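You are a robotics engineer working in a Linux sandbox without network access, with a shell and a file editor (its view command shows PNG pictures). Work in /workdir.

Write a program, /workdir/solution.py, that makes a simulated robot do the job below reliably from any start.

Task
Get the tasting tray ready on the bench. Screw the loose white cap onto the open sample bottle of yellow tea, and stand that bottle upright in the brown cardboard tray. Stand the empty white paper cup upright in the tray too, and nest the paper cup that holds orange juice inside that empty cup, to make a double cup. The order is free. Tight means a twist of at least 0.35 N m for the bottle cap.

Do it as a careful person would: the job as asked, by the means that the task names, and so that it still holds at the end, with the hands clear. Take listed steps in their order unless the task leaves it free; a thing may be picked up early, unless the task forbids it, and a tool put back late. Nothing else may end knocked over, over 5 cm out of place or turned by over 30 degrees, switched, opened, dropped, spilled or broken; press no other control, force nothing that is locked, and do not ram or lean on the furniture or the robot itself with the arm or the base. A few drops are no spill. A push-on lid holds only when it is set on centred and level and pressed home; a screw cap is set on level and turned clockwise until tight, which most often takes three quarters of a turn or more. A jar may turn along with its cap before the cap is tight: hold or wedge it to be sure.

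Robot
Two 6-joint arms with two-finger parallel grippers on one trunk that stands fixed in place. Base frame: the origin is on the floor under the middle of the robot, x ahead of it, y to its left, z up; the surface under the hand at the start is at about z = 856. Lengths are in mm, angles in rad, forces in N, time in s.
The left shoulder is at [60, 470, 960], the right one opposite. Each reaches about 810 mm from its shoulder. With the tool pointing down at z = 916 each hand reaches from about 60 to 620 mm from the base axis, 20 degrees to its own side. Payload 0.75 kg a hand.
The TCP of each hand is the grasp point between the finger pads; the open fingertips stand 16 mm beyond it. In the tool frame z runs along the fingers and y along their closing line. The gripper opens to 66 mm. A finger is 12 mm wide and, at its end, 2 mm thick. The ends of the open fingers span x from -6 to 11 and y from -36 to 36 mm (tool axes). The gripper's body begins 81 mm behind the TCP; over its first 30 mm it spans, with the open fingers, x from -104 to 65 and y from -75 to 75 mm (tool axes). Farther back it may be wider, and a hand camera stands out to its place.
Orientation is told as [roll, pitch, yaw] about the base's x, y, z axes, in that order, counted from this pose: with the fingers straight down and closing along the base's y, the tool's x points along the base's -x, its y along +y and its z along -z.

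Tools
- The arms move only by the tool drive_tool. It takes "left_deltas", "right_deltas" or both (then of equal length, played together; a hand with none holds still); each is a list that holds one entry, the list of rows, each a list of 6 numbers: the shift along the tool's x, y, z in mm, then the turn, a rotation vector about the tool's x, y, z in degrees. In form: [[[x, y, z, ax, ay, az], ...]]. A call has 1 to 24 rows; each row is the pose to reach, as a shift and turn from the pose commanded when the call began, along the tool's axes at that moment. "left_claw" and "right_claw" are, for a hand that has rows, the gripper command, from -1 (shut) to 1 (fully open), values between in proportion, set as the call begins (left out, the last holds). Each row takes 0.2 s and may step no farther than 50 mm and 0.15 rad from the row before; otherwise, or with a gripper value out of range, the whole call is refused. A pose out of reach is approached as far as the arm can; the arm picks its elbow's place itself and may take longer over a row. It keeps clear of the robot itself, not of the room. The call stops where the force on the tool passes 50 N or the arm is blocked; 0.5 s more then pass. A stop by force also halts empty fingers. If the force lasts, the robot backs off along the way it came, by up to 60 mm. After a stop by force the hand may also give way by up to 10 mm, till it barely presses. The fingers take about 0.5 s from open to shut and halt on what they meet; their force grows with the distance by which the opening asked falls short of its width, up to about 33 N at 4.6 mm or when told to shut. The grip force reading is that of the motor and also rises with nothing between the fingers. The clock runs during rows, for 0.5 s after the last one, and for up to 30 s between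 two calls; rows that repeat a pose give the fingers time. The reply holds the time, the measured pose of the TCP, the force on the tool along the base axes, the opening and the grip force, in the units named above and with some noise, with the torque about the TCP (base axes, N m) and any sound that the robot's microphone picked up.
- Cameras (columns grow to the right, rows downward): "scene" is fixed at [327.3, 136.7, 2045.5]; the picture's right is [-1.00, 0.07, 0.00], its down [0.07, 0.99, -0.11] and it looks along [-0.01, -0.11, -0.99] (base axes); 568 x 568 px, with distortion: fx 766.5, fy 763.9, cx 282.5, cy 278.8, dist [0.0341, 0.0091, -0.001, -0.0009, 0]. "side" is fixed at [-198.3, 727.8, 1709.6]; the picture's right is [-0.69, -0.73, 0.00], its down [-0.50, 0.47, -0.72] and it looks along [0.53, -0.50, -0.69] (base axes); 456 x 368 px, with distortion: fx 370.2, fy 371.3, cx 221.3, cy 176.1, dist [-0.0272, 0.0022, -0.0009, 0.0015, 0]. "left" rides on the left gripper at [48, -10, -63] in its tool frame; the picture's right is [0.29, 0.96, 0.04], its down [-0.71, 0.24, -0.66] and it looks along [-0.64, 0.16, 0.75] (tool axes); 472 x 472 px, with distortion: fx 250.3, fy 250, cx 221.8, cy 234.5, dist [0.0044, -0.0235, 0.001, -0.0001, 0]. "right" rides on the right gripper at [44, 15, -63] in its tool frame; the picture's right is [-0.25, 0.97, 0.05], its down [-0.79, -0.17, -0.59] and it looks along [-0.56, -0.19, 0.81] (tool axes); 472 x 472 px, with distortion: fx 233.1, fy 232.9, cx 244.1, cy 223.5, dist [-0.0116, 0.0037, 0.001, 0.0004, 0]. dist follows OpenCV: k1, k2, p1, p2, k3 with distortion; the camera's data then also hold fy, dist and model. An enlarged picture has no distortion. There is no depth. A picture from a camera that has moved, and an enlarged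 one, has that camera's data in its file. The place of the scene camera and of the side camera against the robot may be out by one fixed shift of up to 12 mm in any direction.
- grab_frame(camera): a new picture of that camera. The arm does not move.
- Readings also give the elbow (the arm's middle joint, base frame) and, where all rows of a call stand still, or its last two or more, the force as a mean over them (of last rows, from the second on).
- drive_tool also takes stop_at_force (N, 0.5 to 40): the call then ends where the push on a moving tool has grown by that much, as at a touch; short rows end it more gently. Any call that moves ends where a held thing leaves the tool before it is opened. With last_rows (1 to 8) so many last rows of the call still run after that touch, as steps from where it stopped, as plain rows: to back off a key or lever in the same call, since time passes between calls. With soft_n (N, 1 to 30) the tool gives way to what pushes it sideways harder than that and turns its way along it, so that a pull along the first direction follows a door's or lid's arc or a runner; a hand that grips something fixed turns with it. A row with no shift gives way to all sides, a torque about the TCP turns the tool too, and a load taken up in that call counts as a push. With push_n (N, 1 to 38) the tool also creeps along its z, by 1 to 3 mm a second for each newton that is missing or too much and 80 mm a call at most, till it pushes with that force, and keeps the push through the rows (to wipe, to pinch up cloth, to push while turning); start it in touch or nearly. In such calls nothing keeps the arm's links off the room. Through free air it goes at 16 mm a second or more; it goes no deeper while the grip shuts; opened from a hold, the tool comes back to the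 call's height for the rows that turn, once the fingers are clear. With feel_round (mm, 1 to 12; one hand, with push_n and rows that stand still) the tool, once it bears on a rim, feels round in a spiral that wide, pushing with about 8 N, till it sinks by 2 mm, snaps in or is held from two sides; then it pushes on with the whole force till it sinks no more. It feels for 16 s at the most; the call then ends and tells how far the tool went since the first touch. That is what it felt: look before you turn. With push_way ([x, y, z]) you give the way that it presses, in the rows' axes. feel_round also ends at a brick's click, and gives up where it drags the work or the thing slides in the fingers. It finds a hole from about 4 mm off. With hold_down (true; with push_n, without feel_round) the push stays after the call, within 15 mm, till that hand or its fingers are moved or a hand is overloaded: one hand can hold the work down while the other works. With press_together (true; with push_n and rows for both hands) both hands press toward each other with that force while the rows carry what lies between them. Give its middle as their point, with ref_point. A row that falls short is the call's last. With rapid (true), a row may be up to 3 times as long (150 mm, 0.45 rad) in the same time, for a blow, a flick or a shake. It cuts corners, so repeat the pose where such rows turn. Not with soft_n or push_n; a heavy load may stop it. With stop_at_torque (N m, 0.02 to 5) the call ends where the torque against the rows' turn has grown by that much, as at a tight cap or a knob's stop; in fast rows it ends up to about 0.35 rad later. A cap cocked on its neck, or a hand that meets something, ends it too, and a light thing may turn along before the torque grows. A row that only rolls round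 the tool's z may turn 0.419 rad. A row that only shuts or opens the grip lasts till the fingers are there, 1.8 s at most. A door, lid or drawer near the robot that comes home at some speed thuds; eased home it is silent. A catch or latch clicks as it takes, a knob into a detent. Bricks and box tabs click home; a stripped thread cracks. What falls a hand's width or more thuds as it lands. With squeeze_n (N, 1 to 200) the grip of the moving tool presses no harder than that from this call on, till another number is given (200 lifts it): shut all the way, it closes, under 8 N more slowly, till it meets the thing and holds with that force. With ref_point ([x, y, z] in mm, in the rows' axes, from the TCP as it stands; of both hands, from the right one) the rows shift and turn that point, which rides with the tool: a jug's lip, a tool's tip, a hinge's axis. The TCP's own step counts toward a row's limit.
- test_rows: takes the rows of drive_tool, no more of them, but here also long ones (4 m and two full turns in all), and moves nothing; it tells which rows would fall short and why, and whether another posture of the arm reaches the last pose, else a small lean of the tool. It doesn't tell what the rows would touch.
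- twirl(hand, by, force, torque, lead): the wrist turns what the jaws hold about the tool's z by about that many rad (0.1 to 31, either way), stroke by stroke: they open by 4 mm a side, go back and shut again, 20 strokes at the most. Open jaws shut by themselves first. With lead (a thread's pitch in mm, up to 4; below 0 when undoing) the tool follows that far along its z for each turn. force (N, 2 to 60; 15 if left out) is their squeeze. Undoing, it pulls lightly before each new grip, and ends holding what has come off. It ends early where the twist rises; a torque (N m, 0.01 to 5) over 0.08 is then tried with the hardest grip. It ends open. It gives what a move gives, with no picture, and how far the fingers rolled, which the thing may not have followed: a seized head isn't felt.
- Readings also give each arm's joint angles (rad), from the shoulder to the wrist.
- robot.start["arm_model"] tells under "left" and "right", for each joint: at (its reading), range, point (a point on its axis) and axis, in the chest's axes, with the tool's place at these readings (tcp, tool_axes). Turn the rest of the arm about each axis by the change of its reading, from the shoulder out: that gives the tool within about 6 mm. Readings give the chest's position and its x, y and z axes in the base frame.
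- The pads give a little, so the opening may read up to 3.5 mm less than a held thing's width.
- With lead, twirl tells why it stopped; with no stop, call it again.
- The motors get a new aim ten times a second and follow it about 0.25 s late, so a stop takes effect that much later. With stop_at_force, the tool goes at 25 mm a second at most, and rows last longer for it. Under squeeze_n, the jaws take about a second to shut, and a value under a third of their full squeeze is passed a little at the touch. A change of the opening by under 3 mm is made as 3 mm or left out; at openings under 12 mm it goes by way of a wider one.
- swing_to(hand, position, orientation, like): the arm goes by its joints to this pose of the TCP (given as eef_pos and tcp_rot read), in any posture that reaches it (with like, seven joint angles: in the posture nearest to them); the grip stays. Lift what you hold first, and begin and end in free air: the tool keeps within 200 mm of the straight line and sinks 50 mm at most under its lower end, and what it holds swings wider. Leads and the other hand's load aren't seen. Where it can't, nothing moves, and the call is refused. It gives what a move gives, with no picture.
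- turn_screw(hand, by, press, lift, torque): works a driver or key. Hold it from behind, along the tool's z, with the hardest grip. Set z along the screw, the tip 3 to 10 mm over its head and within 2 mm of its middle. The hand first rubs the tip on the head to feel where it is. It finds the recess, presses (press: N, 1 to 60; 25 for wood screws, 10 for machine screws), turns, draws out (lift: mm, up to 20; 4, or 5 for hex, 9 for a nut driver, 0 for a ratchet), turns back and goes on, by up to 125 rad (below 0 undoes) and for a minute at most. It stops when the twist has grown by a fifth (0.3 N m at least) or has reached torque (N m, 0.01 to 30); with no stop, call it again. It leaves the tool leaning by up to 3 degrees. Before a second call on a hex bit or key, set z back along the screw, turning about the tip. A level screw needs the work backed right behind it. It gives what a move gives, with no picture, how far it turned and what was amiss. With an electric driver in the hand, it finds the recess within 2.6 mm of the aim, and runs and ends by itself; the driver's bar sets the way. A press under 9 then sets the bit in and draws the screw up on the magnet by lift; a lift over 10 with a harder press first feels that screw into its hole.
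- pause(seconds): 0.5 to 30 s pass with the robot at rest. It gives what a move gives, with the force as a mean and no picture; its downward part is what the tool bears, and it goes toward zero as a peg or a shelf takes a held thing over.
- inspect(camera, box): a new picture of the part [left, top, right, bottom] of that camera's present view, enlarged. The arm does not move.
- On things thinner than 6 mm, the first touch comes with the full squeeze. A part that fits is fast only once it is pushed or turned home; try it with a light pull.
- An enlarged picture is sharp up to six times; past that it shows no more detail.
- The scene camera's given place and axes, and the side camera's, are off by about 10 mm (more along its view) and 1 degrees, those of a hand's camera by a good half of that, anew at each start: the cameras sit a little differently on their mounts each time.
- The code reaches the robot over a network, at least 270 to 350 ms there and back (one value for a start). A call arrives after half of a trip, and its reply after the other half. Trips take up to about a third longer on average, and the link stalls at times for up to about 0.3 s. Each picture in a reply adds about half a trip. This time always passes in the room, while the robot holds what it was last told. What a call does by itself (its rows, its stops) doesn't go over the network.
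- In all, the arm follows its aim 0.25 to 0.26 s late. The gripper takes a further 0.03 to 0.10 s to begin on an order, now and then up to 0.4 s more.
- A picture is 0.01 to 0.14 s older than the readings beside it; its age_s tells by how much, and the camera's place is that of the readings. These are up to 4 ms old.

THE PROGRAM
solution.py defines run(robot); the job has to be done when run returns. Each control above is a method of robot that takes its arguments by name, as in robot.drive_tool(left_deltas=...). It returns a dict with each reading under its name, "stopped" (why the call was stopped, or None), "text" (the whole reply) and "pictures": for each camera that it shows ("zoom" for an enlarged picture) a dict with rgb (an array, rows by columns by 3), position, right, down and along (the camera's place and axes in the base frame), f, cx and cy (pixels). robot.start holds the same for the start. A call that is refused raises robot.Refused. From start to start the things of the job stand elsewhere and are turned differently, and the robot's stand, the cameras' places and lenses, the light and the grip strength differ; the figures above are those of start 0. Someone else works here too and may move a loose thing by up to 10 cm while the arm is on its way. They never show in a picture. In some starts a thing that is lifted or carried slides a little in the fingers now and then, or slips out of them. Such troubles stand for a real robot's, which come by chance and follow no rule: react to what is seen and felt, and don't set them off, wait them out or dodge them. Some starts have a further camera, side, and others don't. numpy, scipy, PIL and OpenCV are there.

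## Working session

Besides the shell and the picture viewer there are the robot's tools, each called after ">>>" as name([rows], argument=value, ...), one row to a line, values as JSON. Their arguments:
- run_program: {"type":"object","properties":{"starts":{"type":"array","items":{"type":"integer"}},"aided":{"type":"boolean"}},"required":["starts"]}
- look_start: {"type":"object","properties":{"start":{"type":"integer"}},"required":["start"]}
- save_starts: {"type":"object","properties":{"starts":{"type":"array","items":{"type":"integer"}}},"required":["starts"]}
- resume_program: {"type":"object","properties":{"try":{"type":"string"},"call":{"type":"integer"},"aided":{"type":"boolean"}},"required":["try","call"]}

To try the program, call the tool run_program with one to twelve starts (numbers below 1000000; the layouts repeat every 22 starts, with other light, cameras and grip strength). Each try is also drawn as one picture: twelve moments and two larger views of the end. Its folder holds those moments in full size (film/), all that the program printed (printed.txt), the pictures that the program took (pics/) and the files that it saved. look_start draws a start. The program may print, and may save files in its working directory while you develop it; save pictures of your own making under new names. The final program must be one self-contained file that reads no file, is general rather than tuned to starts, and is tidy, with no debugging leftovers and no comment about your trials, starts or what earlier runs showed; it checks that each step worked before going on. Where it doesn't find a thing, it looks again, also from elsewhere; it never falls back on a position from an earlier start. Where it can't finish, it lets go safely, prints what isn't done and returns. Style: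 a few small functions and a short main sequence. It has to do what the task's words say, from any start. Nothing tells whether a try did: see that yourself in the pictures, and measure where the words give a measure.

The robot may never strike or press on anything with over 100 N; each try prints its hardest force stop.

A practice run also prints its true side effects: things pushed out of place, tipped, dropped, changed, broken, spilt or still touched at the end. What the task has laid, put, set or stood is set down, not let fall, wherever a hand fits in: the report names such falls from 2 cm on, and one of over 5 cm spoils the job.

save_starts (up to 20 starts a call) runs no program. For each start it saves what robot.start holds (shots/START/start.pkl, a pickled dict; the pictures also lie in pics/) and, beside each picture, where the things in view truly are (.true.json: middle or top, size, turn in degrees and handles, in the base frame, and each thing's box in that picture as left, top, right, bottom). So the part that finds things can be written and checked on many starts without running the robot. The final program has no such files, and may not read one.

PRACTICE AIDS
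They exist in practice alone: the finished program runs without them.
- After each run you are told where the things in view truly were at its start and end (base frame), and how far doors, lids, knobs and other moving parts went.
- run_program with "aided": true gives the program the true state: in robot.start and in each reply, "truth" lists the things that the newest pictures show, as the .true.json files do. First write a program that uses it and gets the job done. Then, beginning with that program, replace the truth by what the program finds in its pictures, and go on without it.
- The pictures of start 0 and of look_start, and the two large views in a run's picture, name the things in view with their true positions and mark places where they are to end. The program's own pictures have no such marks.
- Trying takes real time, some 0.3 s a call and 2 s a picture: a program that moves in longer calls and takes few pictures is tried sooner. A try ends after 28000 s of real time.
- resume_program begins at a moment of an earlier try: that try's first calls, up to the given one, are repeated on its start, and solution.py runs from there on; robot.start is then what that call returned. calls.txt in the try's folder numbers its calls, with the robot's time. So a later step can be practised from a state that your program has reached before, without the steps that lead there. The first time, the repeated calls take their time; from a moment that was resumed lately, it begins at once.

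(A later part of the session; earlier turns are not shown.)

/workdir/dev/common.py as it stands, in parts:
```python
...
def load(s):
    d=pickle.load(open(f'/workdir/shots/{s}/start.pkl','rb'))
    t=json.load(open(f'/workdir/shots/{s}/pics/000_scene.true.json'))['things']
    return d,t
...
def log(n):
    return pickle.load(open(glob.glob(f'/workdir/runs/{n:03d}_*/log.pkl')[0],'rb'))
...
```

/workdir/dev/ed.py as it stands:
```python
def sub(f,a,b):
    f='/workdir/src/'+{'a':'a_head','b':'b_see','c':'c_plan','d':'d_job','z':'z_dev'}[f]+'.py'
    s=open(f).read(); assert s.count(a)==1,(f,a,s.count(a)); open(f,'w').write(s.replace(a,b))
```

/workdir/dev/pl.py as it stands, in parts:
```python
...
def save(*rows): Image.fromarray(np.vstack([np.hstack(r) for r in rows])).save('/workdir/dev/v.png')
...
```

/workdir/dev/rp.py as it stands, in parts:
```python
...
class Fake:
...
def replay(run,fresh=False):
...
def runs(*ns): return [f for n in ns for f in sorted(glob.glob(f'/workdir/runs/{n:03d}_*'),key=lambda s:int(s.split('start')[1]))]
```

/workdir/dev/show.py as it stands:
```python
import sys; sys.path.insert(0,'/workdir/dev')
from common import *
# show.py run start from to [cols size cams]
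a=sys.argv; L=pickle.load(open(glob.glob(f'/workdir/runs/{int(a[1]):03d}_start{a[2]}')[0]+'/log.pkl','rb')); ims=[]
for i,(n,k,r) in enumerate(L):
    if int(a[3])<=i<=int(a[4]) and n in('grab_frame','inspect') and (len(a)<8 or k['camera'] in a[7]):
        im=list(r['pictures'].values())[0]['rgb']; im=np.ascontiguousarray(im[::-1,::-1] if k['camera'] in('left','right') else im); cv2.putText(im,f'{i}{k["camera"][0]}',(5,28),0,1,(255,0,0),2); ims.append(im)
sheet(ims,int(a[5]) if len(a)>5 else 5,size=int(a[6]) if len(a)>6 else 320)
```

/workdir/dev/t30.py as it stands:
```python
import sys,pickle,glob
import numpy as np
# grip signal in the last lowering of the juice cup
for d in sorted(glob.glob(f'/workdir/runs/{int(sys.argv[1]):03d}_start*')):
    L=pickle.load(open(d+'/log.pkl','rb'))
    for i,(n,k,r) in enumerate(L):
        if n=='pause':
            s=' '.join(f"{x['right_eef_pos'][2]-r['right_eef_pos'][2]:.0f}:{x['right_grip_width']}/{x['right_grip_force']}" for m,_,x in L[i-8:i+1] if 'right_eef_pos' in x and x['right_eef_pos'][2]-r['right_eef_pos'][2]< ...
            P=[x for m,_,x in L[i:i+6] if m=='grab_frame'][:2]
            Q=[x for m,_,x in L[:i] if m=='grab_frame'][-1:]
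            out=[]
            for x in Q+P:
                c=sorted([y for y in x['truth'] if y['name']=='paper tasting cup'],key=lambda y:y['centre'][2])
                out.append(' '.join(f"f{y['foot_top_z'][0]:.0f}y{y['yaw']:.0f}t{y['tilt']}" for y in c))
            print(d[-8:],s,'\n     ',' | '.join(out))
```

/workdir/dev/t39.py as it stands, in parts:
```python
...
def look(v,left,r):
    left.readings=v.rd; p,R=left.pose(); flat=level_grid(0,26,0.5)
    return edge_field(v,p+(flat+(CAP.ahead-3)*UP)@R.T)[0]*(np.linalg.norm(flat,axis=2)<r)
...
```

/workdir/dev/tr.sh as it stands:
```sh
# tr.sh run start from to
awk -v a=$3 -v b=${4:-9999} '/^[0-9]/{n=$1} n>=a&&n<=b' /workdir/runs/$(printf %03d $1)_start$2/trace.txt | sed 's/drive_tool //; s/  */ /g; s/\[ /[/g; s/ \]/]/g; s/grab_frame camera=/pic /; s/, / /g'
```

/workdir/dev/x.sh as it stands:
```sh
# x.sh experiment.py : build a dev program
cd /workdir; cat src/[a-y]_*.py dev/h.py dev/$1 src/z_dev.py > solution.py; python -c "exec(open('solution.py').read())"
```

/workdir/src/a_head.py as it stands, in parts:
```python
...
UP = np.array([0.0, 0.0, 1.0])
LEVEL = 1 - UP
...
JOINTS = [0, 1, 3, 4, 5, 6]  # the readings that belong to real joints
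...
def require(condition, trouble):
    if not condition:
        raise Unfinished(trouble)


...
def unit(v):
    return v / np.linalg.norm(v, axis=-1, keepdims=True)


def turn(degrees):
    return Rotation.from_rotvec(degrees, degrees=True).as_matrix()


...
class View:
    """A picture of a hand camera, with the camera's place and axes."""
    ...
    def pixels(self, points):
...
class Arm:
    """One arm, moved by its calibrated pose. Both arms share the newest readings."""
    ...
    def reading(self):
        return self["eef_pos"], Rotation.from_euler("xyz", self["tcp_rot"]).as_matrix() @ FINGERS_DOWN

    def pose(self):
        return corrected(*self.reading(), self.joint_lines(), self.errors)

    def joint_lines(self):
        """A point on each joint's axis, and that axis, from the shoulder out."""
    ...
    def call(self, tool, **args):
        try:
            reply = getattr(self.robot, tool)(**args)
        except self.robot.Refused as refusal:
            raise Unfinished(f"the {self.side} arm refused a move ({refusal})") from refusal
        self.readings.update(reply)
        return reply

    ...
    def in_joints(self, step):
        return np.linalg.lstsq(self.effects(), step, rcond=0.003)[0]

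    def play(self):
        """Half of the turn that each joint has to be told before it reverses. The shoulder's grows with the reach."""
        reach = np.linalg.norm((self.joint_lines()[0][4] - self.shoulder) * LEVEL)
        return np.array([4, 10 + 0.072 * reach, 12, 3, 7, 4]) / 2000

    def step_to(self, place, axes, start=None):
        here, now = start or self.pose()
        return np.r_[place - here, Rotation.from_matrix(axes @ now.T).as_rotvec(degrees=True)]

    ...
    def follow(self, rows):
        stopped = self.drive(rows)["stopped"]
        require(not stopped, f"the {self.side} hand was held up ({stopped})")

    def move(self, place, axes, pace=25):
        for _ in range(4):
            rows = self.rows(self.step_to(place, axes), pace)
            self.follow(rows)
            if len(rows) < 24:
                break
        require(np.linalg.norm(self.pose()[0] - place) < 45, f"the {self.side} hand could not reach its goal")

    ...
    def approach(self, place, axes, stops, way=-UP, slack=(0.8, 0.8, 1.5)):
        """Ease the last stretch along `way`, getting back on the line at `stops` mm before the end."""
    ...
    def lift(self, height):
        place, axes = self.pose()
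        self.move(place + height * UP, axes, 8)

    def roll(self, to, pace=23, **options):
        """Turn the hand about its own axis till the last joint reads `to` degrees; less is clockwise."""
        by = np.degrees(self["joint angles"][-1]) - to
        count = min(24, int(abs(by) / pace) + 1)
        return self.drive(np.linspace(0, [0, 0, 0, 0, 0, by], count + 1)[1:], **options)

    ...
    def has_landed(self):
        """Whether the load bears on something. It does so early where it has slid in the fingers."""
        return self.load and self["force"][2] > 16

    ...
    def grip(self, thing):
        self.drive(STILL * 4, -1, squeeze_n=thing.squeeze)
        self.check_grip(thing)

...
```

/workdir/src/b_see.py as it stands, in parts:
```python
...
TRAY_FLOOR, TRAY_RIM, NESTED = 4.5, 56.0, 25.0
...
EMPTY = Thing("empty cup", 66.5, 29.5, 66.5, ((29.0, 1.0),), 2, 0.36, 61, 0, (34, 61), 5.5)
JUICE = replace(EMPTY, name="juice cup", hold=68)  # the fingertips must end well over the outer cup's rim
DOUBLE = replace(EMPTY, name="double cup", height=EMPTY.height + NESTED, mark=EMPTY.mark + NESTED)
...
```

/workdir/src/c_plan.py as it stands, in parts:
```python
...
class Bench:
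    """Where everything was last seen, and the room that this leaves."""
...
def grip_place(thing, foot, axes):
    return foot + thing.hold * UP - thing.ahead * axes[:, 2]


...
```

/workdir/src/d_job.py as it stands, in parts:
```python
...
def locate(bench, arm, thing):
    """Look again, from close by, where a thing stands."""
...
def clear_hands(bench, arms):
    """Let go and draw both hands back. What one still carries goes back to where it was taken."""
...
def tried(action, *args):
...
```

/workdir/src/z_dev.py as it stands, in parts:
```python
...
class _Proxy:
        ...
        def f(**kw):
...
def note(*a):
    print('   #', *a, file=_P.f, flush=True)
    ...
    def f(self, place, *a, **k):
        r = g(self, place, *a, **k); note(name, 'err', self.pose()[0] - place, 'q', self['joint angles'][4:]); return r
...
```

```bash
cd /workdir; sh dev/tr.sh 41 103 76 97 | cut -c1-150; cd dev; python t30.py 41; python t30.py 39; cat e18.py; cat t35.py
```

```text
76 130.5 squeeze_n=5.5 right 4x[0. 0. 0. 0. 0. 0.] right_claw=-1.0 -> [459.9 -157.7 926.8] F[4.2 0.8 5.6] Tz0.01 w49.2 g4.7
77 pic right
 T cup [460 -156 891] yaw -9.0 tilt 0 foot 858.0
 # offset [-0.8 1.2 -1.2]
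78 132.6 right 4x[-26.1 1.8 -45.8 0. -2.5 -0.] -> [460.0 -158.5 955.4] F[-0.7 -1.1 -10.8] Tz-0.02 w46.5 g3.2
 # move err [0.6 -1.3 -1.3] q [0. 0.8 0.]
79 pic right
 T cup [460 -157 920] yaw -9.0 tilt 0 foot 887.0
 # == travel
80 135.3 right 7x[-21.8 1.8 -44.9 0. 0. 0.] -> [459.3 -157.4 1004.9] F[-0.9 -1.2 -9.9] Tz-0.03 w46.5 g3.4
 # move err [0. 0.5 -0.5] q [0. 0.9 0.]
81 136.9 right 4x[-14.8 42. 6.3 -5.8 2.8 -10.5] -> [447.4 -118.2 1026.3] F[-14.6 -12.8 -8.0] Tz-0.12 w46.5 g3.2
 # move err [0.7 -1.7 -2.] q [0.1 1.1 -0.2]
82 pic right
 T cup [447 -118 990] yaw 1.0 tilt 1 foot 956.0
83 138.6 right 2x[-5.6 3. -19.1 0.2 -2.8 -0.9] -> [446.6 -116.2 1031.1] F[12.1 9.8 0.9] Tz-0.02 w46.5 g2.9
 # move err [-0.1 0.4 2.7] q [0.1 1. -0.2]
84 pic right
 T cup [447 -116 995] yaw 2.0 tilt 0 foot 961.0
 # find empty cup [427.4 -49.4 928.] vote 0.88 views 1
 # moved [0.5 0.5 0.]
85 141.6 right 8x[-29.3 62.9 40.3 -0.2 2.2 0.7] -> [424.9 -43.3 1027.5] F[-14.4 -17.5 -9.0] Tz0.03 w46.5 g3.7
 # move err [1.5 0.3 -0.5] q [0. 1.1 0.]
 # == lower
86 142.8 right 2x[7.3 0.9 9.8 -0.5 0.7 0.4] -> [424.0 -40.4 1020.1] F[-1.2 -0.6 2.1] Tz-0.02 w46.5 g3.2
 # move err [0.5 3.3 0.5] q [0.1 1.1 0.]
87 144.0 right 2x[-0.7 -3.3 -4.4 0. 0.5 -0.1] -> [423.0 -44.2 1017.1] F[-13.9 -15.5 -8.5] Tz-0.06 w46.5 g3.9
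 # nudge err [-0.5 -0.7 -3.] q [0.1 1.1 -0.]
88 145.2 right 2x[-1.1 2.2 -8.8 0.4 -3.1 -0.6] -> [424.0 -44.0 1011.5] F[17.1 18.4 4.5] Tz0.0 w46.5 g3.4
 # move err [0.4 -0.3 6.] q [0. 1. -0.]
 # nudge err [0.4 -0.3 0.] q [0. 1. -0.]
89 147.2 right 6x[23.9 -1.4 53.6 -0.4 2.8 0.5] -> [425.0 -39.4 975.6] F[3.5 3.8 6.7] Tz0.02 w46.5 g4.0
 # move err [0.8 4.6 -2.] q [0.1 0.9 -0.]
90 148.4 right 2x[0.3 -3.3 -4.8 0. 1.1 0.1] -> [424.0 -44.8 973.4] F[-11.5 -13.0 -4.9] Tz-0.06 w46.5 g3.4
 # nudge err [-0.1 -1. -2.1] q [0.1 1. -0.]
91 149.7 right 2x[-3.3 3. -10.4 0.3 -3.7 -0.2] -> [424.6 -43.3 969.4] F[17.0 17.9 1.7] Tz0.01 w46.5 g3.2
 # move err [0.3 0.7 5.8] q [0. 0.9 -0.]
 # nudge err [0.3 0.7 0.] q [0. 0.9 -0.]
92 151.8 right 4x[16.4 -1.8 32.6 0.1 2.6 0.5] -> [424.6 -41.9 955.3] F[-0.7 -0.2 3.1] Tz-0.02 w49.0 g7.3
 # move err [0.1 2.3 -2.3] q [0.1 0.9 -0.]
93 153.1 right 2x[-2.9 -1.8 -5.6 -0.1 0.5 0.1] -> [422.1 -44.5 953.6] F[-14.5 -15.3 -4.5] Tz-0.04 w51.3 g7.4
94 154.3 right 2x[-3.1 -1.5 -3. -0. -0.2 -0.] -> [424.0 -45.9 955.5] F[-4.6 -5.9 -1.3] Tz0.03 w51.1 g6.1
95 156.0 right 2x[-2.1 3.2 -1.1 0.7 -0.3 -0.4] -> [425.2 -44.4 960.5] F[-12.7 -15.4 -4.3] Tz0.01 w48.1 g3.3
96 157.3 right 2x[6.4 -1.4 5.4 -0.6 0.7 0.4] -> [424.3 -43.4 958.7] F[3.8 5.7 5.8] Tz0.04 w46.5 g3.0
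97 158.5 right 2x[0.5 -0.1 1. -0. -0.1 0.] -> [424.2 -43.8 957.5] F[3.4 4.8 6.7] Tz0.0 w46.5 g3.5
 # nudge err [-0.1 0.2 -0.1] q [0. 0.9 0.]
start100 48:51.0/3.6 47:51.0/3.6 22:51.0/3.6 7:51.0/3.0 1:51.0/3.4 0:51.0/3.2 
      f871y-141t0 f966y-58t1 | f871y-138t0 f897y-58t1 | f871y-138t0 f896y-59t1
start101 48:48.5/4.1 22:48.5/4.0 8:48.5/4.1 3:48.3/3.8 1:48.3/3.9 0:48.8/5.5 
      f868y165t0 f964y-130t3 | f867y166t1 f891y-129t2 | f868y166t0 f893y-129t0
start102 46:45.9/3.0 44:45.9/2.9 24:45.9/3.2 3:45.9/2.9 0:45.9/2.5 0:45.9/2.7 
      f869y-21t0 f963y-108t2 | f868y-22t0 f892y-108t2 | f869y-25t0 f893y-106t0
start103 16:46.5/3.4 12:46.5/3.2 -2:49.0/7.3 -4:51.3/7.4 -2:51.1/6.1 3:48.1/3.3 1:46.5/3.0 0:46.5/3.5 0:46.5/3.3 
      f862y104t0 f961y2t0 | f859y107t8 f883y-1t8 | f860y98t4 f885y-6t4
start104 18:51.9/2.7 11:51.9/3.5 -0:51.9/2.6 -1:51.9/3.3 -0:51.9/3.3 -0:52.1/3.3 4:52.2/3.2 0:51.9/3.1 0:51.9/3.1 
      f871y-160t0 f971y-6t3 | f870y-159t1 f896y-6t2 | f871y-159t0 f895y-5t1
start105 51:50.8/3.3 20:50.8/3.9 18:50.8/3.5 7:50.8/3.0 2:50.8/3.6 1:50.8/3.9 0:50.8/3.8 
      f872y25t0 f970y-109t3 | f872y23t1 f897y-109t2 | f872y22t0 f896y-110t0
start106 47:45.5/3.2 46:45.5/2.8 25:45.5/3.2 3:45.5/3.1 3:45.5/3.4 3:45.5/2.9 0:45.5/3.2 0:45.5/2.8 
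      f863y-25t0 f964y130t0 | f863y-26t0 f887y130t1 | f863y-29t0 f888y131t0
start107 50:41.5/3.7 18:41.5/4.0 17:41.5/3.6 10:41.5/3.6 -2:41.5/4.4 -2:41.5/4.2 -1:41.5/3.5 0:41.5/4.0 0:41.5/3.4 
      f873y-94t0 f972y66t1 | f873y-95t0 f899y66t1 | f873y-94t0 f897y65t0
start108 50:48.0/4.0 19:48.0/4.4 10:48.0/4.3 -2:48.0/4.6 -4:48.8/7.5 0:48.0/4.1 0:48.0/3.7 
      f859y143t0 f950y1t4 | f859y148t1 f884y0t2 | f859y149t0 f884y0t0
start109 47:50.5/5.8 18:50.5/5.3 6:50.5/5.6 0:50.5/5.2 0:50.5/4.9 
      f861y174t0 f959y-66t1 | f861y173t0 f887y-66t1 | f861y170t0 f885y-66t0
start110 49:47.7/3.6 21:47.7/3.5 6:47.7/4.1 0:47.7/2.9 0:47.7/3.2 
      f861y81t0 f957y53t0 | f861y80t0 f886y53t1 | f860y78t0 f885y53t0
start111 48:50.1/3.8 21:50.1/3.2 4:50.4/4.4 -2:50.1/4.0 -2:50.1/3.6 0:49.9/2.8 0:49.9/3.2 
      f860y128t0 f954y24t5 | f860y80t0 f889y29t1 | f860y79t0 f884y30t0
start111 33:53.4/5.3 19:53.4/5.5 7:53.4/5.8 0:53.4/5.3 0:53.4/4.9 
      f943y107t2 f968y58t2 | f859y105t4 f884y56t4 | f860y108t0 f885y58t0
_start68 48:49.9/3.5 47:49.9/3.4 22:49.9/3.5 4:49.9/3.0 0:49.9/3.7 0:49.9/3.1 
      f873y103t0 f970y-66t2 | f872y105t1 f900y-66t1 | f873y105t0 f898y-66t0
_start79 54:48.2/3.9 21:48.2/3.5 7:48.2/4.1 0:48.2/3.8 0:48.2/3.9 
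      f868y161t0 f966y-129t0 | f868y161t0 f893y-130t0 | f868y160t0 f893y-128t0
_start80 20:46.4/2.9 20:46.4/3.7 3:46.4/3.3 3:46.4/2.9 -13:48.8/6.3 -10:47.6/2.6 0:45.6/3.5 0:45.6/3.9 0:45.6/3.2 
      f869y-22t0 f965y-105t0 | f869y-26t0 f900y-107t2 | f869y-28t0 f893y-108t0
_start82 49:47.2/3.2 21:47.2/3.3 20:47.5/2.7 8:47.5/4.2 1:47.5/2.7 0:47.5/2.7 
      f871y-160t0 f965y-6t0 | f870y-161t0 f895y-6t0 | f871y-162t0 f895y-5t0
_start83 52:45.8/3.1 22:45.8/3.3 19:45.8/3.5 9:45.8/3.6 0:45.8/3.4 0:45.8/3.6 
      f872y27t0 f968y-109t1 | f872y26t0 f897y-109t1 | f872y25t0 f896y-106t0
_start84 45:50.5/3.6 19:50.5/4.0 6:50.5/4.2 1:50.5/3.5 -1:50.5/3.9 -3:50.5/3.6 -2:50.5/3.9 0:50.5/3.4 0:50.5/3.5 
      f863y-25t0 f962y130t1 | f863y-24t0 f890y130t1 | f863y-25t0 f888y130t1
_start85 53:43.6/3.7 52:43.6/4.1 23:43.6/3.7 8:43.6/3.7 1:43.6/3.6 0:43.6/3.6 
      f873y-124t0 f970y66t1 | f872y-125t0 f898y66t0 | f873y-125t0 f897y63t0
_start87 19:49.8/3.2 6:51.0/8.2 2:51.5/6.8 0:51.7/8.0 -3:53.6/7.7 -3:54.3/7.5 -3:54.5/7.8 -1:54.0/5.9 0:53.4/4.0 
      f861y-151t0 f956y-66t4 | f858y-42t9 f880y-63t9 | f858y-81t9 f884y-103t9
def cups(arm):
    arm.look(); T=arm.robot.log[-1][2]['truth']; return sorted([x for x in T if x['name']=='paper tasting cup'],key=lambda x:x['centre'][2])
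def run(robot):
    readings, bench = dict(robot.start), Bench()
    left,right=arms=[Arm(robot, side, readings) for side in ("left", "right")]
    rng=np.random.default_rng(int(abs(robot.start['right_eef_pos'][0]*1000+robot.start['left_eef_pos'][1]*10)))
    for _ in range(3):
        if tried(look_around,bench,arms,0) and tried(double_cups,bench,left,right): break
        clear_hands(bench,arms)
    out=[]
    def moving(a,b): return np.linalg.norm(np.subtract(b[-1]['centre'],a[-1]['centre'])[:2])>2.5 or abs((b[0]['yaw']-a[0]['yaw']+180)%360-180)>5 or b[0]['tilt']>1
    try:
      b=cups(right); off=bench.feet[DOUBLE]-np.r_[b[-1]['centre'][:2],0]; R=right.pose()[1]
      for cycle in range(20):
        require(b[-1]['tilt']<15 and len(b)==2,'TIP')
        bench.feet[DOUBLE]=off+np.r_[b[-1]['centre'][:2],0]; foot=locate(bench,right,DOUBLE)
        right.approach(grip_place(JUICE,foot+NESTED*UP,R),R,(22,8))
        right.grip(JUICE); base=right.pose()[0]; right.lift(30); right.load=JUICE
        c=cups(right)
        if c[0]['centre'][2]>b[0]['centre'][2]+8: stuck=True; shift=np.zeros(3)
        else: stuck=False; shift=np.subtract(c[0]['centre'],b[0]['centre'])*LEVEL
        dz=rng.choice([1,4,7]); tl=rng.choice([0,2,4]); ang=rng.uniform(0,6.28); style=rng.integers(2); xy=np.r_[rng.normal(0,1.2,2),0]
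        if stuck: dz,tl,xy=1,0,0*xy
        A=turn(tl*np.array([np.cos(ang),np.sin(ang),0]))@R; n0=len(robot.log)
        right.approach(base+shift+xy+dz*UP,A,(14,6),slack=(1.5,1.5,1))
        right.call('pause',seconds=10)
        sig=[(r['right_grip_width'],r['right_grip_force']) for n,k,r in robot.log[n0:]]
        s0=cups(right)
        if style:
            for w in np.arange(right['grip_width']+4,63,3.2): right.drive(STILL*6,w/33-1)
        right.release(); s1=cups(right) if style else None
        right.move(base+55*UP,R,8); s2=cups(right); right.call('pause',seconds=2); b=cups(right)
        hop=moving(s2,b)
        out.append(dict(dz=dz,tl=tl,ang=ang,style=style,xy=xy,stuck=stuck,sig=sig,s0=s0,s1=s1,s2=s2,s3=b,hop=hop,n=n0)); _pk.dump(out,open('cycles.pkl','wb'))
        if hop: right.call('pause',seconds=20); b=cups(right); out[-1]['end']=b; _pk.dump(out,open('cycles.pkl','wb'))
    except Unfinished as e: print(e)
    print(len(out),'cycles',sum(o['hop'] for o in out),'hops')
import sys,pickle,glob,numpy as np
def st(c,ref):
    if not c: return '-'
    return f"{np.linalg.norm(np.subtract(c[0]['centre'],ref[0]['centre'])[:2]):.0f}/{abs((c[0]['yaw']-ref[0]['yaw']+180)%360-180):.0f}t{c[0]['tilt']},{c[-1]['tilt']}"
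for f in sorted(glob.glob(f'/workdir/runs/{int(sys.argv[1]):03d}_*/cycles.pkl')):
    print(f.split('/')[3])
    for o in pickle.load(open(f,'rb')):
        s0=o['s0']; w=np.array(o['sig'])
        print(f" {o['n']} dz{o['dz']} tl{o['tl']} s{o['style']}{'K' if o['stuck'] else ' '} dw{np.ptp(w[:,0]):.1f} g{w[:,1].max():.1f} gap{s0[-1]['centre'][2]-s0[0]['centre'][2]:.0f} t{s0[0]['tilt']},{s0[-1]['tilt']} |",st(o['s1'],s0),st(o['s2'],s0),st(o['s3'],s0),'HOP' if o['hop'] else '')
```

```bash
cd /workdir; cat > dev/t44.py <<'EOF'
exec(open('/workdir/dev/rp.py').read())
D=[]
for run in runs(*map(int,sys.argv[1:])):
    L=pickle.load(open(run+'/log.pkl','rb')); rd=dict(L[0][2]); arms=[Arm(Fake(L),s,rd) for s in('left','right')]
    R={0:[],1:[]}
    for i,(n,k,r) in enumerate(L):
        if 'left_eef_pos' not in r: continue
        pre=[(a['joint angles'],a.reading()) for a in arms]; rd.update(r)
        for ai,(a,(before,(here,axes))) in enumerate(zip(arms,pre)):
            rows=k.get(a.side+'_deltas')
            if not rows:
                if k.get('hand')==a.side: a.pull*=0
                continue
            shift,spin=np.reshape(rows[0][-1],(2,3))@axes.T
            cmd=a.in_joints(np.r_[shift,spin]); told=np.sign(cmd); got=(a['joint angles']-before)[JOINTS]; followed=told*got>0.004
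            short=a.in_joints(a.step_to(here+shift,turn(spin)@axes,a.reading()))
            if 'push_n' not in k and np.linalg.norm(shift)<130 and np.linalg.norm(spin)<15 and a.reading()[1][2,2]<-.4:
                for j in range(6):
                    if followed[j] and abs(a.pull[j])==1:
                        D.append((int(run.split('start')[1]),ai,j,told[j]!=a.pull[j],short[j]*told[j]*1000,2000*a.play()[j],told[j],np.linalg.norm((a.joint_lines()[0][4]-a.shoulder)*LEVEL),a['grip_width'],abs(got[j])*1000))
            a.pull=np.where(followed,told,np.clip(a.pull+short/a.play(),-1,1))
D=np.array(D,float); np.save('/workdir/dev/play.npy',D)
for s in np.unique(D[:,0]):
    o=''
    for ai in (0,1):
        for j in (0,1,2,4):
            d=D[(D[:,0]==s)&(D[:,1]==ai)&(D[:,2]==j)&(D[:,3]==1)]
            r=d[:,4]/d[:,5]
            o+=' %.2f±%.2f'%(np.median(r),1.5*np.median(abs(r-np.median(r)))) if len(r) else ' -'
        o+=' |'
    print(int(s),o)
EOF
python dev/t44.py 39 41
```

```text
68  0.87±0.68 0.91±0.05 1.40±0.60 1.68±1.26 | 1.91±0.58 0.93±0.05 1.34±0.15 1.21±0.99 |
79  1.27±0.41 0.92±0.12 1.41±0.32 1.51±0.84 | 1.05±0.79 0.84±0.11 1.10±0.09 0.56±0.28 |
80  1.12±0.96 0.94±0.09 1.54±0.41 1.48±0.78 | 1.39±1.48 0.84±0.07 1.57±0.42 1.11±0.70 |
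82  2.01±1.14 0.86±0.04 1.41±0.30 0.87±1.18 | 2.19±0.40 0.88±0.05 1.34±0.52 1.89±0.38 |
83  1.60±0.34 0.86±0.06 1.44±0.35 1.38±0.63 | 1.08±0.24 0.90±0.11 1.19±0.44 1.01±0.77 |
84  1.68±0.75 0.97±0.13 1.42±0.44 0.89±0.70 | 0.59±0.68 0.90±0.10 1.05±0.61 1.27±0.32 |
85  0.73±0.51 0.87±0.10 1.28±0.45 1.17±0.74 | 1.54±0.56 0.91±0.13 1.50±0.46 1.21±0.51 |
87  0.99±0.44 0.91±0.07 1.18±0.19 1.28±0.29 | 1.91±0.87 1.04±0.01 1.45±0.19 0.86±0.56 |
100  1.07±0.53 1.00±0.07 1.02±0.36 1.66±0.68 | 1.75±1.34 0.94±0.08 0.77±0.36 1.00±1.10 |
101  0.75±1.01 0.96±0.10 0.79±0.24 1.19±0.68 | 0.69±1.15 0.86±0.08 1.73±0.25 1.82±0.84 |
102  1.58±1.06 0.90±0.13 1.11±0.61 1.00±0.75 | 0.50±1.65 0.77±0.07 1.10±0.34 1.10±0.93 |
103  1.21±1.30 0.97±0.05 1.25±0.55 1.45±0.50 | 1.62±1.15 0.88±0.09 1.54±0.69 1.57±1.24 |
104  1.05±0.51 0.85±0.19 1.01±0.69 0.70±0.74 | 1.10±0.87 0.91±0.14 1.23±0.59 1.79±0.81 |
105  1.28±0.30 0.84±0.09 1.20±0.30 1.31±0.69 | 1.88±0.29 0.94±0.06 1.16±0.48 1.12±0.41 |
106  1.18±0.62 0.99±0.06 1.36±0.49 1.44±0.33 | 0.81±0.38 0.85±0.12 1.66±0.27 1.84±0.77 |
107  0.67±0.74 0.89±0.10 1.47±0.34 1.34±0.80 | 1.29±0.50 0.88±0.11 1.27±0.41 0.90±0.36 |
108  0.69±0.44 0.96±0.09 1.41±0.34 1.60±0.64 | 1.23±0.29 0.85±0.10 1.47±0.17 1.39±0.85 |
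109  0.97±0.32 0.90±0.08 1.30±0.18 1.11±0.76 | 1.73±0.93 0.98±0.06 1.71±0.23 1.45±0.45 |
110  0.76±0.47 0.86±0.11 1.44±0.67 1.86±0.66 | 1.40±0.76 0.86±0.08 1.15±0.62 1.29±0.60 |
111  1.41±0.76 0.93±0.10 1.33±0.29 1.48±0.58 | 1.19±0.74 0.85±0.09 1.07±0.63 0.93±0.97 |
```

```bash
cd /workdir; python dev/t44.py 38 39 41 46 48 >/dev/null; python - <<'EOF'
import numpy as np
D=np.load('dev/play.npy')
def ms(x): return '%5.1f±%.1f(%d)'%(np.median(x),1.5*np.median(abs(x-np.median(x))),len(x)) if len(x)>4 else '      -     '
for j in range(6):
    for rev in (1,0):
        d=D[(D[:,2]==j)&(D[:,3]==rev)]
        print(j,'rev' if rev else 'on ','model %.0f'%np.median(d[:,5]),'all',ms(d[:,4]),'| dir',ms(d[d[:,6]>0,4]),ms(d[d[:,6]<0,4]),'| size',*[ms(d[(d[:,9]>a)&(d[:,9]<=b),4]) for a,b in((0,15),(15,50),(50,999))])
        if j in(1,2) and rev: print('      reach',*[f'{a}:'+ms(d[(d[:,7]>a)&(d[:,7]<=a+60),4]) for a in range(200,560,60)])
EOF
```

```text
0 rev model 4 all   4.5±3.3(825) | dir   4.8±3.6(530)   3.8±2.9(295) | size   3.7±2.8(430)   5.8±3.6(325)   4.2±2.9(70)
0 on  model 4 all  -1.4±2.5(713) | dir  -1.2±2.4(464)  -1.8±2.4(249) | size  -1.6±2.2(544)   0.4±3.5(100)  -0.7±4.4(69)
1 rev model 41 all  34.3±8.6(1122) | dir  30.1±7.9(684)  38.7±6.3(438) | size  36.1±8.5(406)  33.7±9.5(540)  32.7±5.3(176)
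      reach 200: 25.0±3.3(280) 260: 28.0±3.0(44) 320: 32.8±3.4(137) 380: 35.4±4.5(181) 440: 38.8±5.1(345) 500: 40.0±5.1(135)
1 on  model 38 all  -1.0±2.7(1425) | dir  -1.0±2.7(1197)  -1.5±3.3(228) | size  -1.1±2.8(694)  -0.8±2.4(521)  -1.3±3.4(210)
2 rev model 12 all  15.6±5.9(1062) | dir  16.3±6.1(684)  14.2±5.0(378) | size  14.9±5.3(261)  16.7±5.8(369)  15.0±6.5(432)
      reach 200: 15.6±4.0(70) 260: 16.1±4.2(99) 320: 15.3±4.8(149) 380: 16.1±6.2(200) 440: 15.7±6.9(380) 500: 14.0±7.0(164)
2 on  model 12 all  -0.0±4.3(2338) | dir   0.3±4.1(1614)  -1.0±5.2(724) | size   0.0±4.5(697)  -0.3±4.0(1136)   0.3±5.4(505)
3 rev model 3 all   2.6±4.0(796) | dir   2.5±3.7(352)   2.6±4.6(444) | size   2.3±3.4(516)   3.3±5.8(219)   3.4±6.2(61)
3 on  model 3 all  -1.5±4.3(1113) | dir  -2.0±4.1(558)  -0.8±4.4(555) | size  -2.0±3.7(660)  -0.3±5.1(361)  -0.0±4.3(92)
4 rev model 7 all   8.5±5.5(1403) | dir   7.6±5.3(553)   9.1±5.4(850) | size   8.1±4.5(361)   8.4±5.9(516)   8.9±5.8(526)
4 on  model 7 all  -0.5±4.9(2522) | dir  -0.5±4.5(805)  -0.4±5.1(1717) | size  -0.1±4.7(526)  -0.6±5.1(1304)  -0.6±4.9(692)
5 rev model 4 all   4.1±5.3(1320) | dir   4.4±5.1(783)   3.5±5.8(537) | size   3.6±4.9(587)   4.1±5.5(574)   6.8±5.9(159)
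5 on  model 4 all  -1.8±5.0(1593) | dir  -2.0±4.9(756)  -1.7±5.1(837) | size  -2.2±4.2(803)  -1.4±6.0(567)  -0.7±6.0(223)
```

```bash
cd /workdir; python - <<'EOF'
import pickle,glob,numpy as np
for f in sorted(glob.glob('runs/040_*/cycles.pkl')):
    for o in pickle.load(open(f,'rb')):
        if o['hop'] or o['s3'][-1]['tilt']>3: print(f[5:16],o['n'],'dz',o['dz'],'tl',o['tl'],'st',o['style'],*[k+':'+str([(c['tilt'],int(c['yaw'])) for c in o[k]]) for k in('s0','s1','s2','s3','end') if o.get(k)])
EOF
cd dev; python - <<'EOF'
from ed import sub
sub('a','np.array([4, 10 + 0.072 * reach, 12, 3, 7, 4]) / 2000','np.array([4.5, 13 + 0.053 * reach, 15.5, 3, 8.5, 4]) / 2000')
EOF
cd ..; python dev/show.py 41 103 79 102 5 380
```

```text
040_start38 194 dz 1 tl 4 st 1 s0:[(0, -156), (1, -1)] s1:[(3, -144), (4, 11)] s2:[(82, -106), (83, 68)] s3:[(82, -109), (83, 51)] end:[(82, -109), (83, 51)]
040_start41 398 dz 7 tl 2 st 1 s0:[(0, -90), (3, 84)] s1:[(30, -76), (30, 100)] s2:[(30, -76), (30, 100)] s3:[(30, -76), (30, 100)] end:[(30, -76), (30, 100)]
040_start44 307 dz 4 tl 2 st 0 s0:[(2, 85), (2, 53)] s2:[(4, 168), (4, 143)] s3:[(82, -51), (82, -52)] end:[(82, -51), (82, -52)]
040_start48 197 dz 7 tl 2 st 0 s0:[(0, 67), (2, -90)] s2:[(82, -24), (82, -61)] s3:[(82, -85), (82, -128)] end:[(82, -85), (82, -128)]
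040_start87 143 dz 1 tl 4 st 0 s0:[(1, -167), (4, -67)] s2:[(5, -164), (5, -64)] s3:[(0, 66), (0, 166)] end:[(0, 66), (1, 166)]
```

View /workdir/dev/v.png

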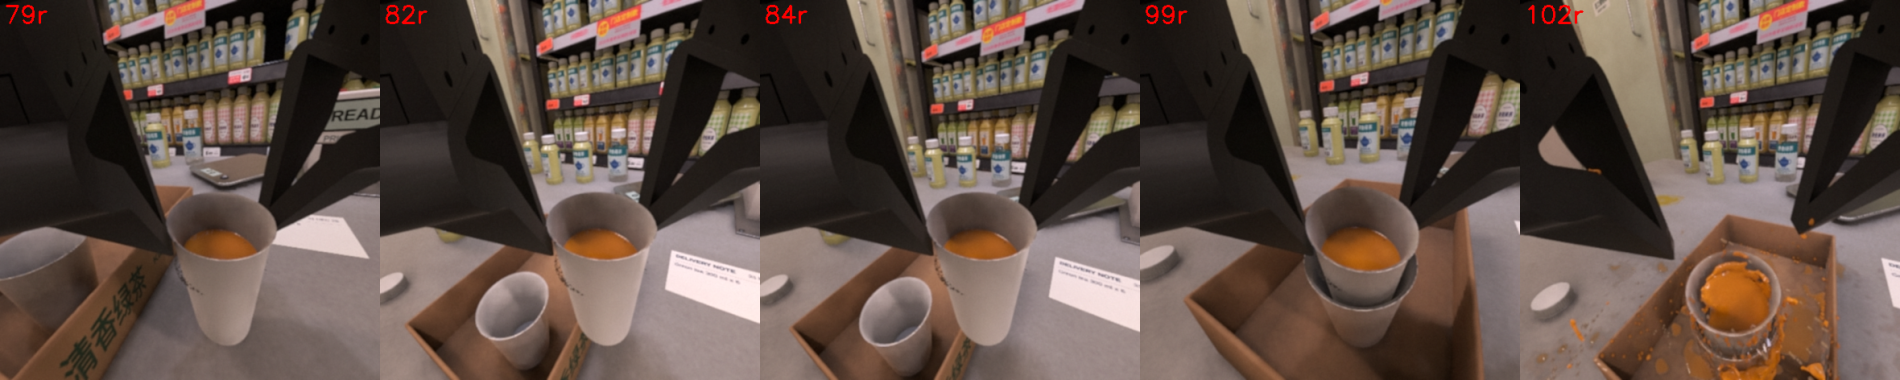

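```bash
cd /workdir; cat > dev/t45.py <<'EOF'
exec(open('/workdir/dev/rp.py').read())
# collect pictures with a held cup
out=[]
for run in runs(*map(int,sys.argv[1:])):
    L,arms,V=replay(run); right=arms[1]; group=None
    for v in V:
        if v.arm is right and 34<v.rd['right_grip_width']<61 and v.rd['right_grip_force']<10:
            right.readings=v.rd; p,R=right.pose()
            c=min([x for x in v.truth if x['name']=='paper tasting cup'],key=lambda x:np.linalg.norm(np.add(x['centre'],33*UP)-p))
            if group is None: group=[]; out.append((run[-12:],group))
            group.append(dict(n=v.n,rgb=v.rgb,lens=v.lens,dist=v.dist,place=v.place,axes=v.axes,p=p,R=R,c=c))
        elif v.arm is right: group=None
pickle.dump(out,open('/workdir/dev/held.pkl','wb')); print(len(out))
EOF
python dev/t45.py 39 41
cat > dev/t46.py <<'EOF'
exec(open('/workdir/dev/rp.py').read())
from scipy.optimize import minimize
from scipy.ndimage import map_coordinates
RING=turn(np.arange(0,360,4)[:,None]*UP)@[29,0,0]
def rim_pose(view,middle):
    dy,dx=np.gradient(cv2.GaussianBlur(np.float32(view.rgb),(0,0),0.8),axis=(0,1))
    slope=((dx+1j*dy)**2).sum(2)
    field=slope/(np.abs(slope)+G*np.median(np.abs(slope)))
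    def pts(g): return view.pixels(middle+g[:3]+RING@turn(np.r_[g[3:],0]).T)
    def lack(g,image):
        px=pts(g); along=unit(np.roll(px,1,0)-np.roll(px,-1,0))@[1,-1j]
        return (map_coordinates(image,px.T[::-1],order=1)*along**2).real.mean()
    g=np.zeros(5)
    for blur in BL:
        image=cv2.GaussianBlur(field.real,(0,0),blur)+1j*cv2.GaussianBlur(field.imag,(0,0),blur)
        r=minimize(lack,g,(image,),'Nelder-Mead',options=dict(initial_simplex=np.r_[[g],g+blur*.5*np.diag([1,1,1,2,2])],xatol=.05,fatol=1e-4)); g=r.x
    return middle+g[:3],g[3:],-r.fun,pts(g)
G=10;BL=(5,2.5,1)
if __name__=='__main__':
  tiles=[]
  for name,group in pickle.load(open('/workdir/dev/held.pkl','rb')):
    s=''; juice=len(group)>4
    for k,d in enumerate(group):
        v=View.__new__(View); v.__dict__.update(d)
        guess=d['p']+(-1.5 if juice else 5.5)*UP if not k else d['p']+d['R']@t0
        m,lean,vote,px=rim_pose(v,guess)
        if not k: t0=d['R'].T@(m-d['p']); z0=m[2]-d['c']['centre'][2]
        s+=f" | t{d['c']['tilt']} {np.linalg.norm(lean):.1f}({np.r_[lean,0]@d['R'][:,1]:+.0f}) z{m[2]-d['c']['centre'][2]-z0:+.0f} v{vote:.2f}"
        if abs(np.linalg.norm(lean)-d['c']['tilt'])>2.5 and len(tiles)<12:
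            im=cv2.resize(v.rgb,None,fx=1.5,fy=1.5)
            for q in px[::3]: cv2.circle(im,tuple(int(x*1.5+.75) for x in q),1,(0,255,0),-1)
            c=(px.mean(0)*1.5).astype(int); tiles.append(im[c[1]-130:c[1]+130,c[0]-140:c[0]+140])
    if juice: print(name[-3:],s)
  tiles+=[tiles[0]*0]*(-len(tiles)%6); cv2.imwrite('/workdir/dev/v.png',np.vstack([np.hstack(tiles[i:i+6]) for i in range(0,len(tiles),6)])[...,::-1])
EOF
time python dev/t46.py
```

```text
41
t68  | t0 1.6(-2) z+0 v0.67 | t1 2.7(-3) z-0 v0.68 | t3 3.0(-3) z-0 v0.70 | t2 3.0(-3) z-1 v0.72 | t1 2.2(-2) z-1 v0.76
t79  | t0 2.5(-2) z+0 v0.81 | t0 2.7(-3) z+1 v0.76 | t3 4.7(-4) z+2 v0.68 | t0 2.7(-3) z-0 v0.74 | t0 2.5(-2) z+0 v0.76
t80  | t0 5.2(-5) z+0 v0.79 | t0 6.8(-7) z-3 v0.76 | t0 8.5(-8) z-4 v0.76 | t0 8.9(-9) z-3 v0.76 | t2 10.1(-8) z-3 v0.77
t82  | t0 1.8(-2) z+0 v0.71 | t0 1.0(-0) z-1 v0.66 | t0 1.4(-1) z-0 v0.59 | t0 1.4(-1) z-0 v0.58 | t0 1.1(-1) z-0 v0.65
t83  | t1 1.6(-2) z+0 v0.74 | t1 2.0(-2) z-1 v0.70 | t1 1.2(-1) z-2 v0.68 | t1 3.2(-3) z-1 v0.70 | t1 2.4(-2) z-2 v0.71
t84  | t0 4.4(-3) z+0 v0.80 | t0 4.8(-4) z-0 v0.81 | t0 4.9(-4) z-1 v0.68 | t1 5.5(-5) z-0 v0.69 | t1 5.0(-3) z+0 v0.80
t85  | t0 9.1(-8) z+0 v0.80 | t1 15.4(-13) z-4 v0.83 | t1 15.9(-14) z-4 v0.81 | t1 16.9(-15) z-4 v0.80 | t0 16.6(-14) z-3 v0.80
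t87  | t0 4.7(+5) z+0 v0.83 | t0 5.9(+6) z-1 v0.82 | t3 6.7(+3) z-13 v0.81 | t4 5.1(+3) z-12 v0.81 | t9 6.6(+4) z+2 v0.83
100  | t0 1.7(-1) z+0 v0.78 | t0 2.8(-3) z+0 v0.76 | t3 5.4(-5) z+1 v0.83 | t1 4.8(-5) z-2 v0.79 | t1 4.0(-4) z+0 v0.82
101  | t0 41.6(-41) z+0 v0.32 | t0 8.7(-7) z+17 v0.84 | t4 5.9(-6) z+6 v0.72 | t3 4.1(-4) z+5 v0.71 | t2 5.5(-5) z+7 v0.69
102  | t0 6.7(-6) z+0 v0.72 | t0 8.9(-8) z-2 v0.70 | t2 12.0(-10) z-2 v0.65 | t2 12.2(-10) z-3 v0.66 | t2 12.3(-9) z-3 v0.72
103  | t0 4.4(-4) z+0 v0.81 | t0 5.6(-5) z-2 v0.77 | t1 5.4(-5) z-3 v0.77 | t0 6.1(-5) z-2 v0.77 | t8 14.7(-14) z-1 v0.79
104  | t2 2.6(+1) z+0 v0.69 | t2 2.3(-1) z+0 v0.71 | t3 2.3(-0) z-0 v0.67 | t3 2.2(-1) z-0 v0.68 | t2 3.6(+3) z+0 v0.69
105  | t1 0.1(+0) z+0 v0.58 | t1 1.7(-2) z+0 v0.63 | t1 2.4(-2) z-0 v0.58 | t3 2.4(-2) z-1 v0.55 | t2 1.9(-1) z-1 v0.57
106  | t0 8.1(-8) z+0 v0.68 | t0 12.0(-12) z-2 v0.72 | t0 11.7(-11) z-2 v0.71 | t0 11.8(-12) z-1 v0.68 | t1 24.0(-23) z-2 v0.64
107  | t0 6.7(-6) z+0 v0.79 | t0 11.0(-10) z-4 v0.79 | t1 12.3(-12) z-6 v0.80 | t1 13.2(-13) z-6 v0.82 | t1 12.4(-12) z-5 v0.80
108  | t0 4.3(-3) z+0 v0.75 | t1 6.0(-5) z+1 v0.72 | t6 11.8(-11) z-1 v0.79 | t4 10.9(-10) z-1 v0.76 | t2 9.1(-9) z-1 v0.78
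109  | t0 8.9(-8) z+0 v0.27 | t1 3.1(+3) z+4 v0.81 | t1 3.0(+3) z-81 v0.87 | t1 6.4(-1) z-1750 v0.81 | t1 1.8(+2) z+4 v0.80
110  | t0 3.9(-4) z+0 v0.77 | t0 1.5(-1) z-1 v0.70 | t2 4.4(-4) z-1 v0.76 | t0 3.5(-3) z-1 v0.79 | t1 3.6(-3) z-1 v0.76
111  | t0 1.6(-1) z+0 v0.71 | t0 0.7(-0) z-0 v0.68 | t4 6.3(-6) z-0 v0.75 | t5 7.1(-7) z+0 v0.76 | t1 2.5(-2) z+1 v0.75/workdir/src/a_head.py:44: RuntimeWarning: invalid value encountered in divide
  return v / np.linalg.norm(v, axis=-1, keepdims=True)

real	0m13.937s
user	0m12.213s
sys	0m0.875s
```

View /workdir/dev/v.png

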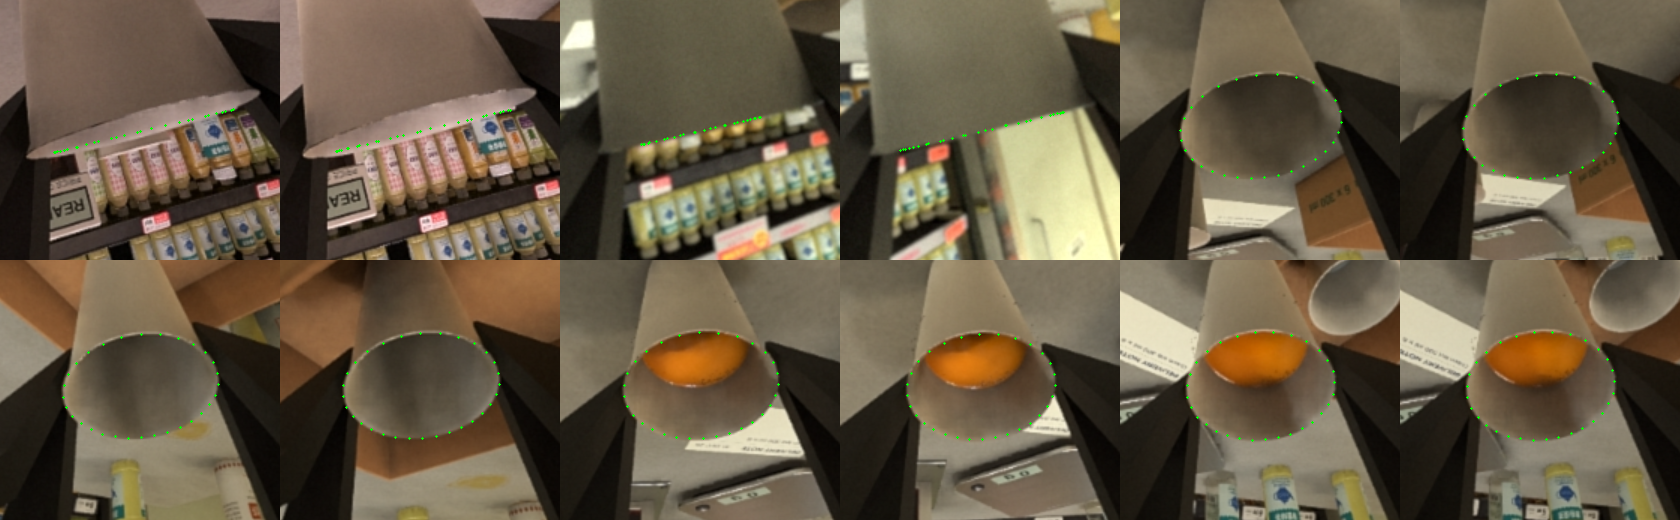

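```bash
cd /workdir/dev; python - <<'EOF'
from ed import sub
sub('a','''            rows = self.rows(self.step_to(place, axes), pace)
            self.follow(rows)
''','''            step = self.step_to(place, axes)
            rows = self.rows(step if abs(self.in_joints(step)[1]) > 0.008 else self.spare_shoulder(step), pace)
            self.follow(rows)
''')
sub('a','''        """Take up what the soft joints have left of a move. The shoulder sticks most, so the wrist leans instead."""''','''        """Take up what the soft joints have left of a move."""''')
sub('a','''            effects, weights = np.delete(self.effects(), 1, 1), np.repeat([1, 0.3], 3)
            self.follow(self.rows(effects @ np.linalg.lstsq(effects * weights[:, None], step * weights, rcond=0.01)[0], 3))
''','''            self.follow(self.rows(self.spare_shoulder(step), 3))
''')
sub('a','''    def rows(self, step, pace):''','''    def spare_shoulder(self, step):
        """The nearest step in which the shoulder, which sticks most, stays still. The wrist leans instead."""
        effects, weights = np.delete(self.effects(), 1, 1), np.repeat([1, 0.3], 3)
        return effects @ np.linalg.lstsq(effects * weights[:, None], step * weights, rcond=0.01)[0]

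    def rows(self, step, pace):''')
sub('a','''        return self.load and self["force"][2] > 16''','''        return self.load and (self["force"][2] > 16 or self["grip_force"] > 1.2 * self.load.squeeze)''')
sub('d','''def lower(arm, foot, axes, stops=(20, 6)):
    """Set down what the hand carries, and draw the hand off it."""
    thing = arm.load
    arm.approach(grip_place(thing, foot, axes) + (1 - arm.sag) * UP, axes, stops, slack=(1.5, 1.5, 1))
    if thing in (JUICE, DOUBLE):
        arm.call("pause", seconds=10)  # sloshing juice would set the light cups rocking
''','''def settle_cup(arm, level, axes):
    """Let the juice calm down, then sink to `level` without pressing. Sloshing or wedged askew, light cups tip over."""
    for tries_left in (2, 1, 0):
        arm.call("pause", seconds=8)
        for _ in range(6):
            here = arm.pose()[0]
            if here[2] < level + 1.2 or arm.has_landed():
                break
            arm.move(here + 0.65 * (level - here[2]) * UP, axes, 1.5)
        if not (arm.has_landed() and tries_left):
            return
        level = max(level, (level + arm.pose()[0][2]) / 2 + 1)
        arm.lift(16)


def lower(arm, foot, axes, stops=(20,)):
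    """Set down what the hand carries, and draw the hand off it."""
    thing = arm.load
    place = grip_place(thing, foot, axes) + (1 - arm.sag) * UP
    if thing in (JUICE, DOUBLE):
        arm.approach(place + 16 * UP, axes, stops, slack=(1.5, 1.5, 5))
        settle_cup(arm, place[2], axes)
    else:
        arm.approach(place, axes, (20, 6), slack=(1.5, 1.5, 1))
''')
sub('d','def lower(arm, foot, axes, stops=(20,)):','def lower(arm, foot, axes, stops=()):')
sub('d','(62, 48, 20, 6)','(46, 32)')
EOF
cat > e21.py <<'EOF'
def cups(arm):
    arm.look(); T=arm.robot.log[-1][2]['truth']; return sorted([x for x in T if x['name']=='paper tasting cup'],key=lambda x:x['centre'][2])
def run(robot):
    readings, bench = dict(robot.start), Bench()
    left,right=arms=[Arm(robot, side, readings) for side in ("left", "right")]
    for _ in range(3):
        if tried(look_around,bench,arms,0) and tried(double_cups,bench,left,right): break
        clear_hands(bench,arms)
    n=0
    try:
      R=right.pose()[1]
      for cycle in range(20):
        right.call('pause',seconds=2); b=cups(right)
        require(b[-1]['tilt']<15 and len(b)==2,'TIP')
        foot=locate(bench,right,DOUBLE); note('CYCLE')
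        aim=grip_place(JUICE,foot+NESTED*UP,R)
        right.approach(aim,R,(22,8))
        right.grip(JUICE); right.sag=(aim-right.pose()[0])[2]; right.lift(25); right.load=JUICE
        c=cups(right)
        if c[0]['centre'][2]>b[0]['centre'][2]+8:
            note('STUCK'); lower(right,foot+NESTED*UP,R); continue
        right.lift(45); n+=1
        del bench.feet[DOUBLE]; bench.feet[EMPTY]=foot
        right.move(grip_place(JUICE, foot, R) + 95 * UP + 40 * unit(R[:, 0] * LEVEL) - 65 * R[:, 1], R,10)
        foot = locate(bench, right, EMPTY)
        right.move(grip_place(JUICE, foot, R) + 95 * UP, R, 10)
        lower(right, foot + NESTED * UP, R, (46, 32))
        del bench.feet[EMPTY]; bench.feet[DOUBLE]=foot
    except Unfinished as e: print(e)
    print(cycle+1,'cycles',n,'full')
EOF
cat > t47.py <<'EOF'
import sys,pickle,glob,numpy as np
# each release of the juice cup: pauses, max grip force, drop, tilts before and after
for d in sorted(glob.glob(f'/workdir/runs/{int(sys.argv[1]):03d}_start*')):
    L=pickle.load(open(d+'/log.pkl','rb')); out=[]; p=0; g=0
    def C(r): return sorted([y for y in r['truth'] if y['name']=='paper tasting cup'],key=lambda y:y['centre'][2])
    for i,(n,k,r) in enumerate(L):
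        if n=='pause' and k['seconds']>5: p+=1
        if p and 'right_grip_force' in r: g=max(g,r['right_grip_force'])
        if p and k.get('right_claw')==1:
            a=C([x for m,_,x in L[:i] if m=='grab_frame'][-1]); b=[C(x) for m,_,x in L[i:i+6] if m=='grab_frame']
            if b and b[0] and a:
                b=b[0]; spin=abs((b[0]['yaw']-a[0]['yaw']+180)%360-180)
                out.append(f"{a[-1]['centre'][2]-b[-1]['centre'][2]:.0f}"+(f"t{a[-1]['tilt']}" if a[-1]['tilt']>1 else '')+(f"p{p}" if p>1 else '')+(f"g{g:.0f}" if g>6.6 else '')+(f" **{i} t{b[0]['tilt']} spin{spin:.0f}**" if b[0]['tilt']>1 or spin>12 else ''))
            p=g=0
    print(d[-8:],' '.join(out))
EOF
cd ..; sh dev/x.sh e21.py
```

```text
(no output)
```

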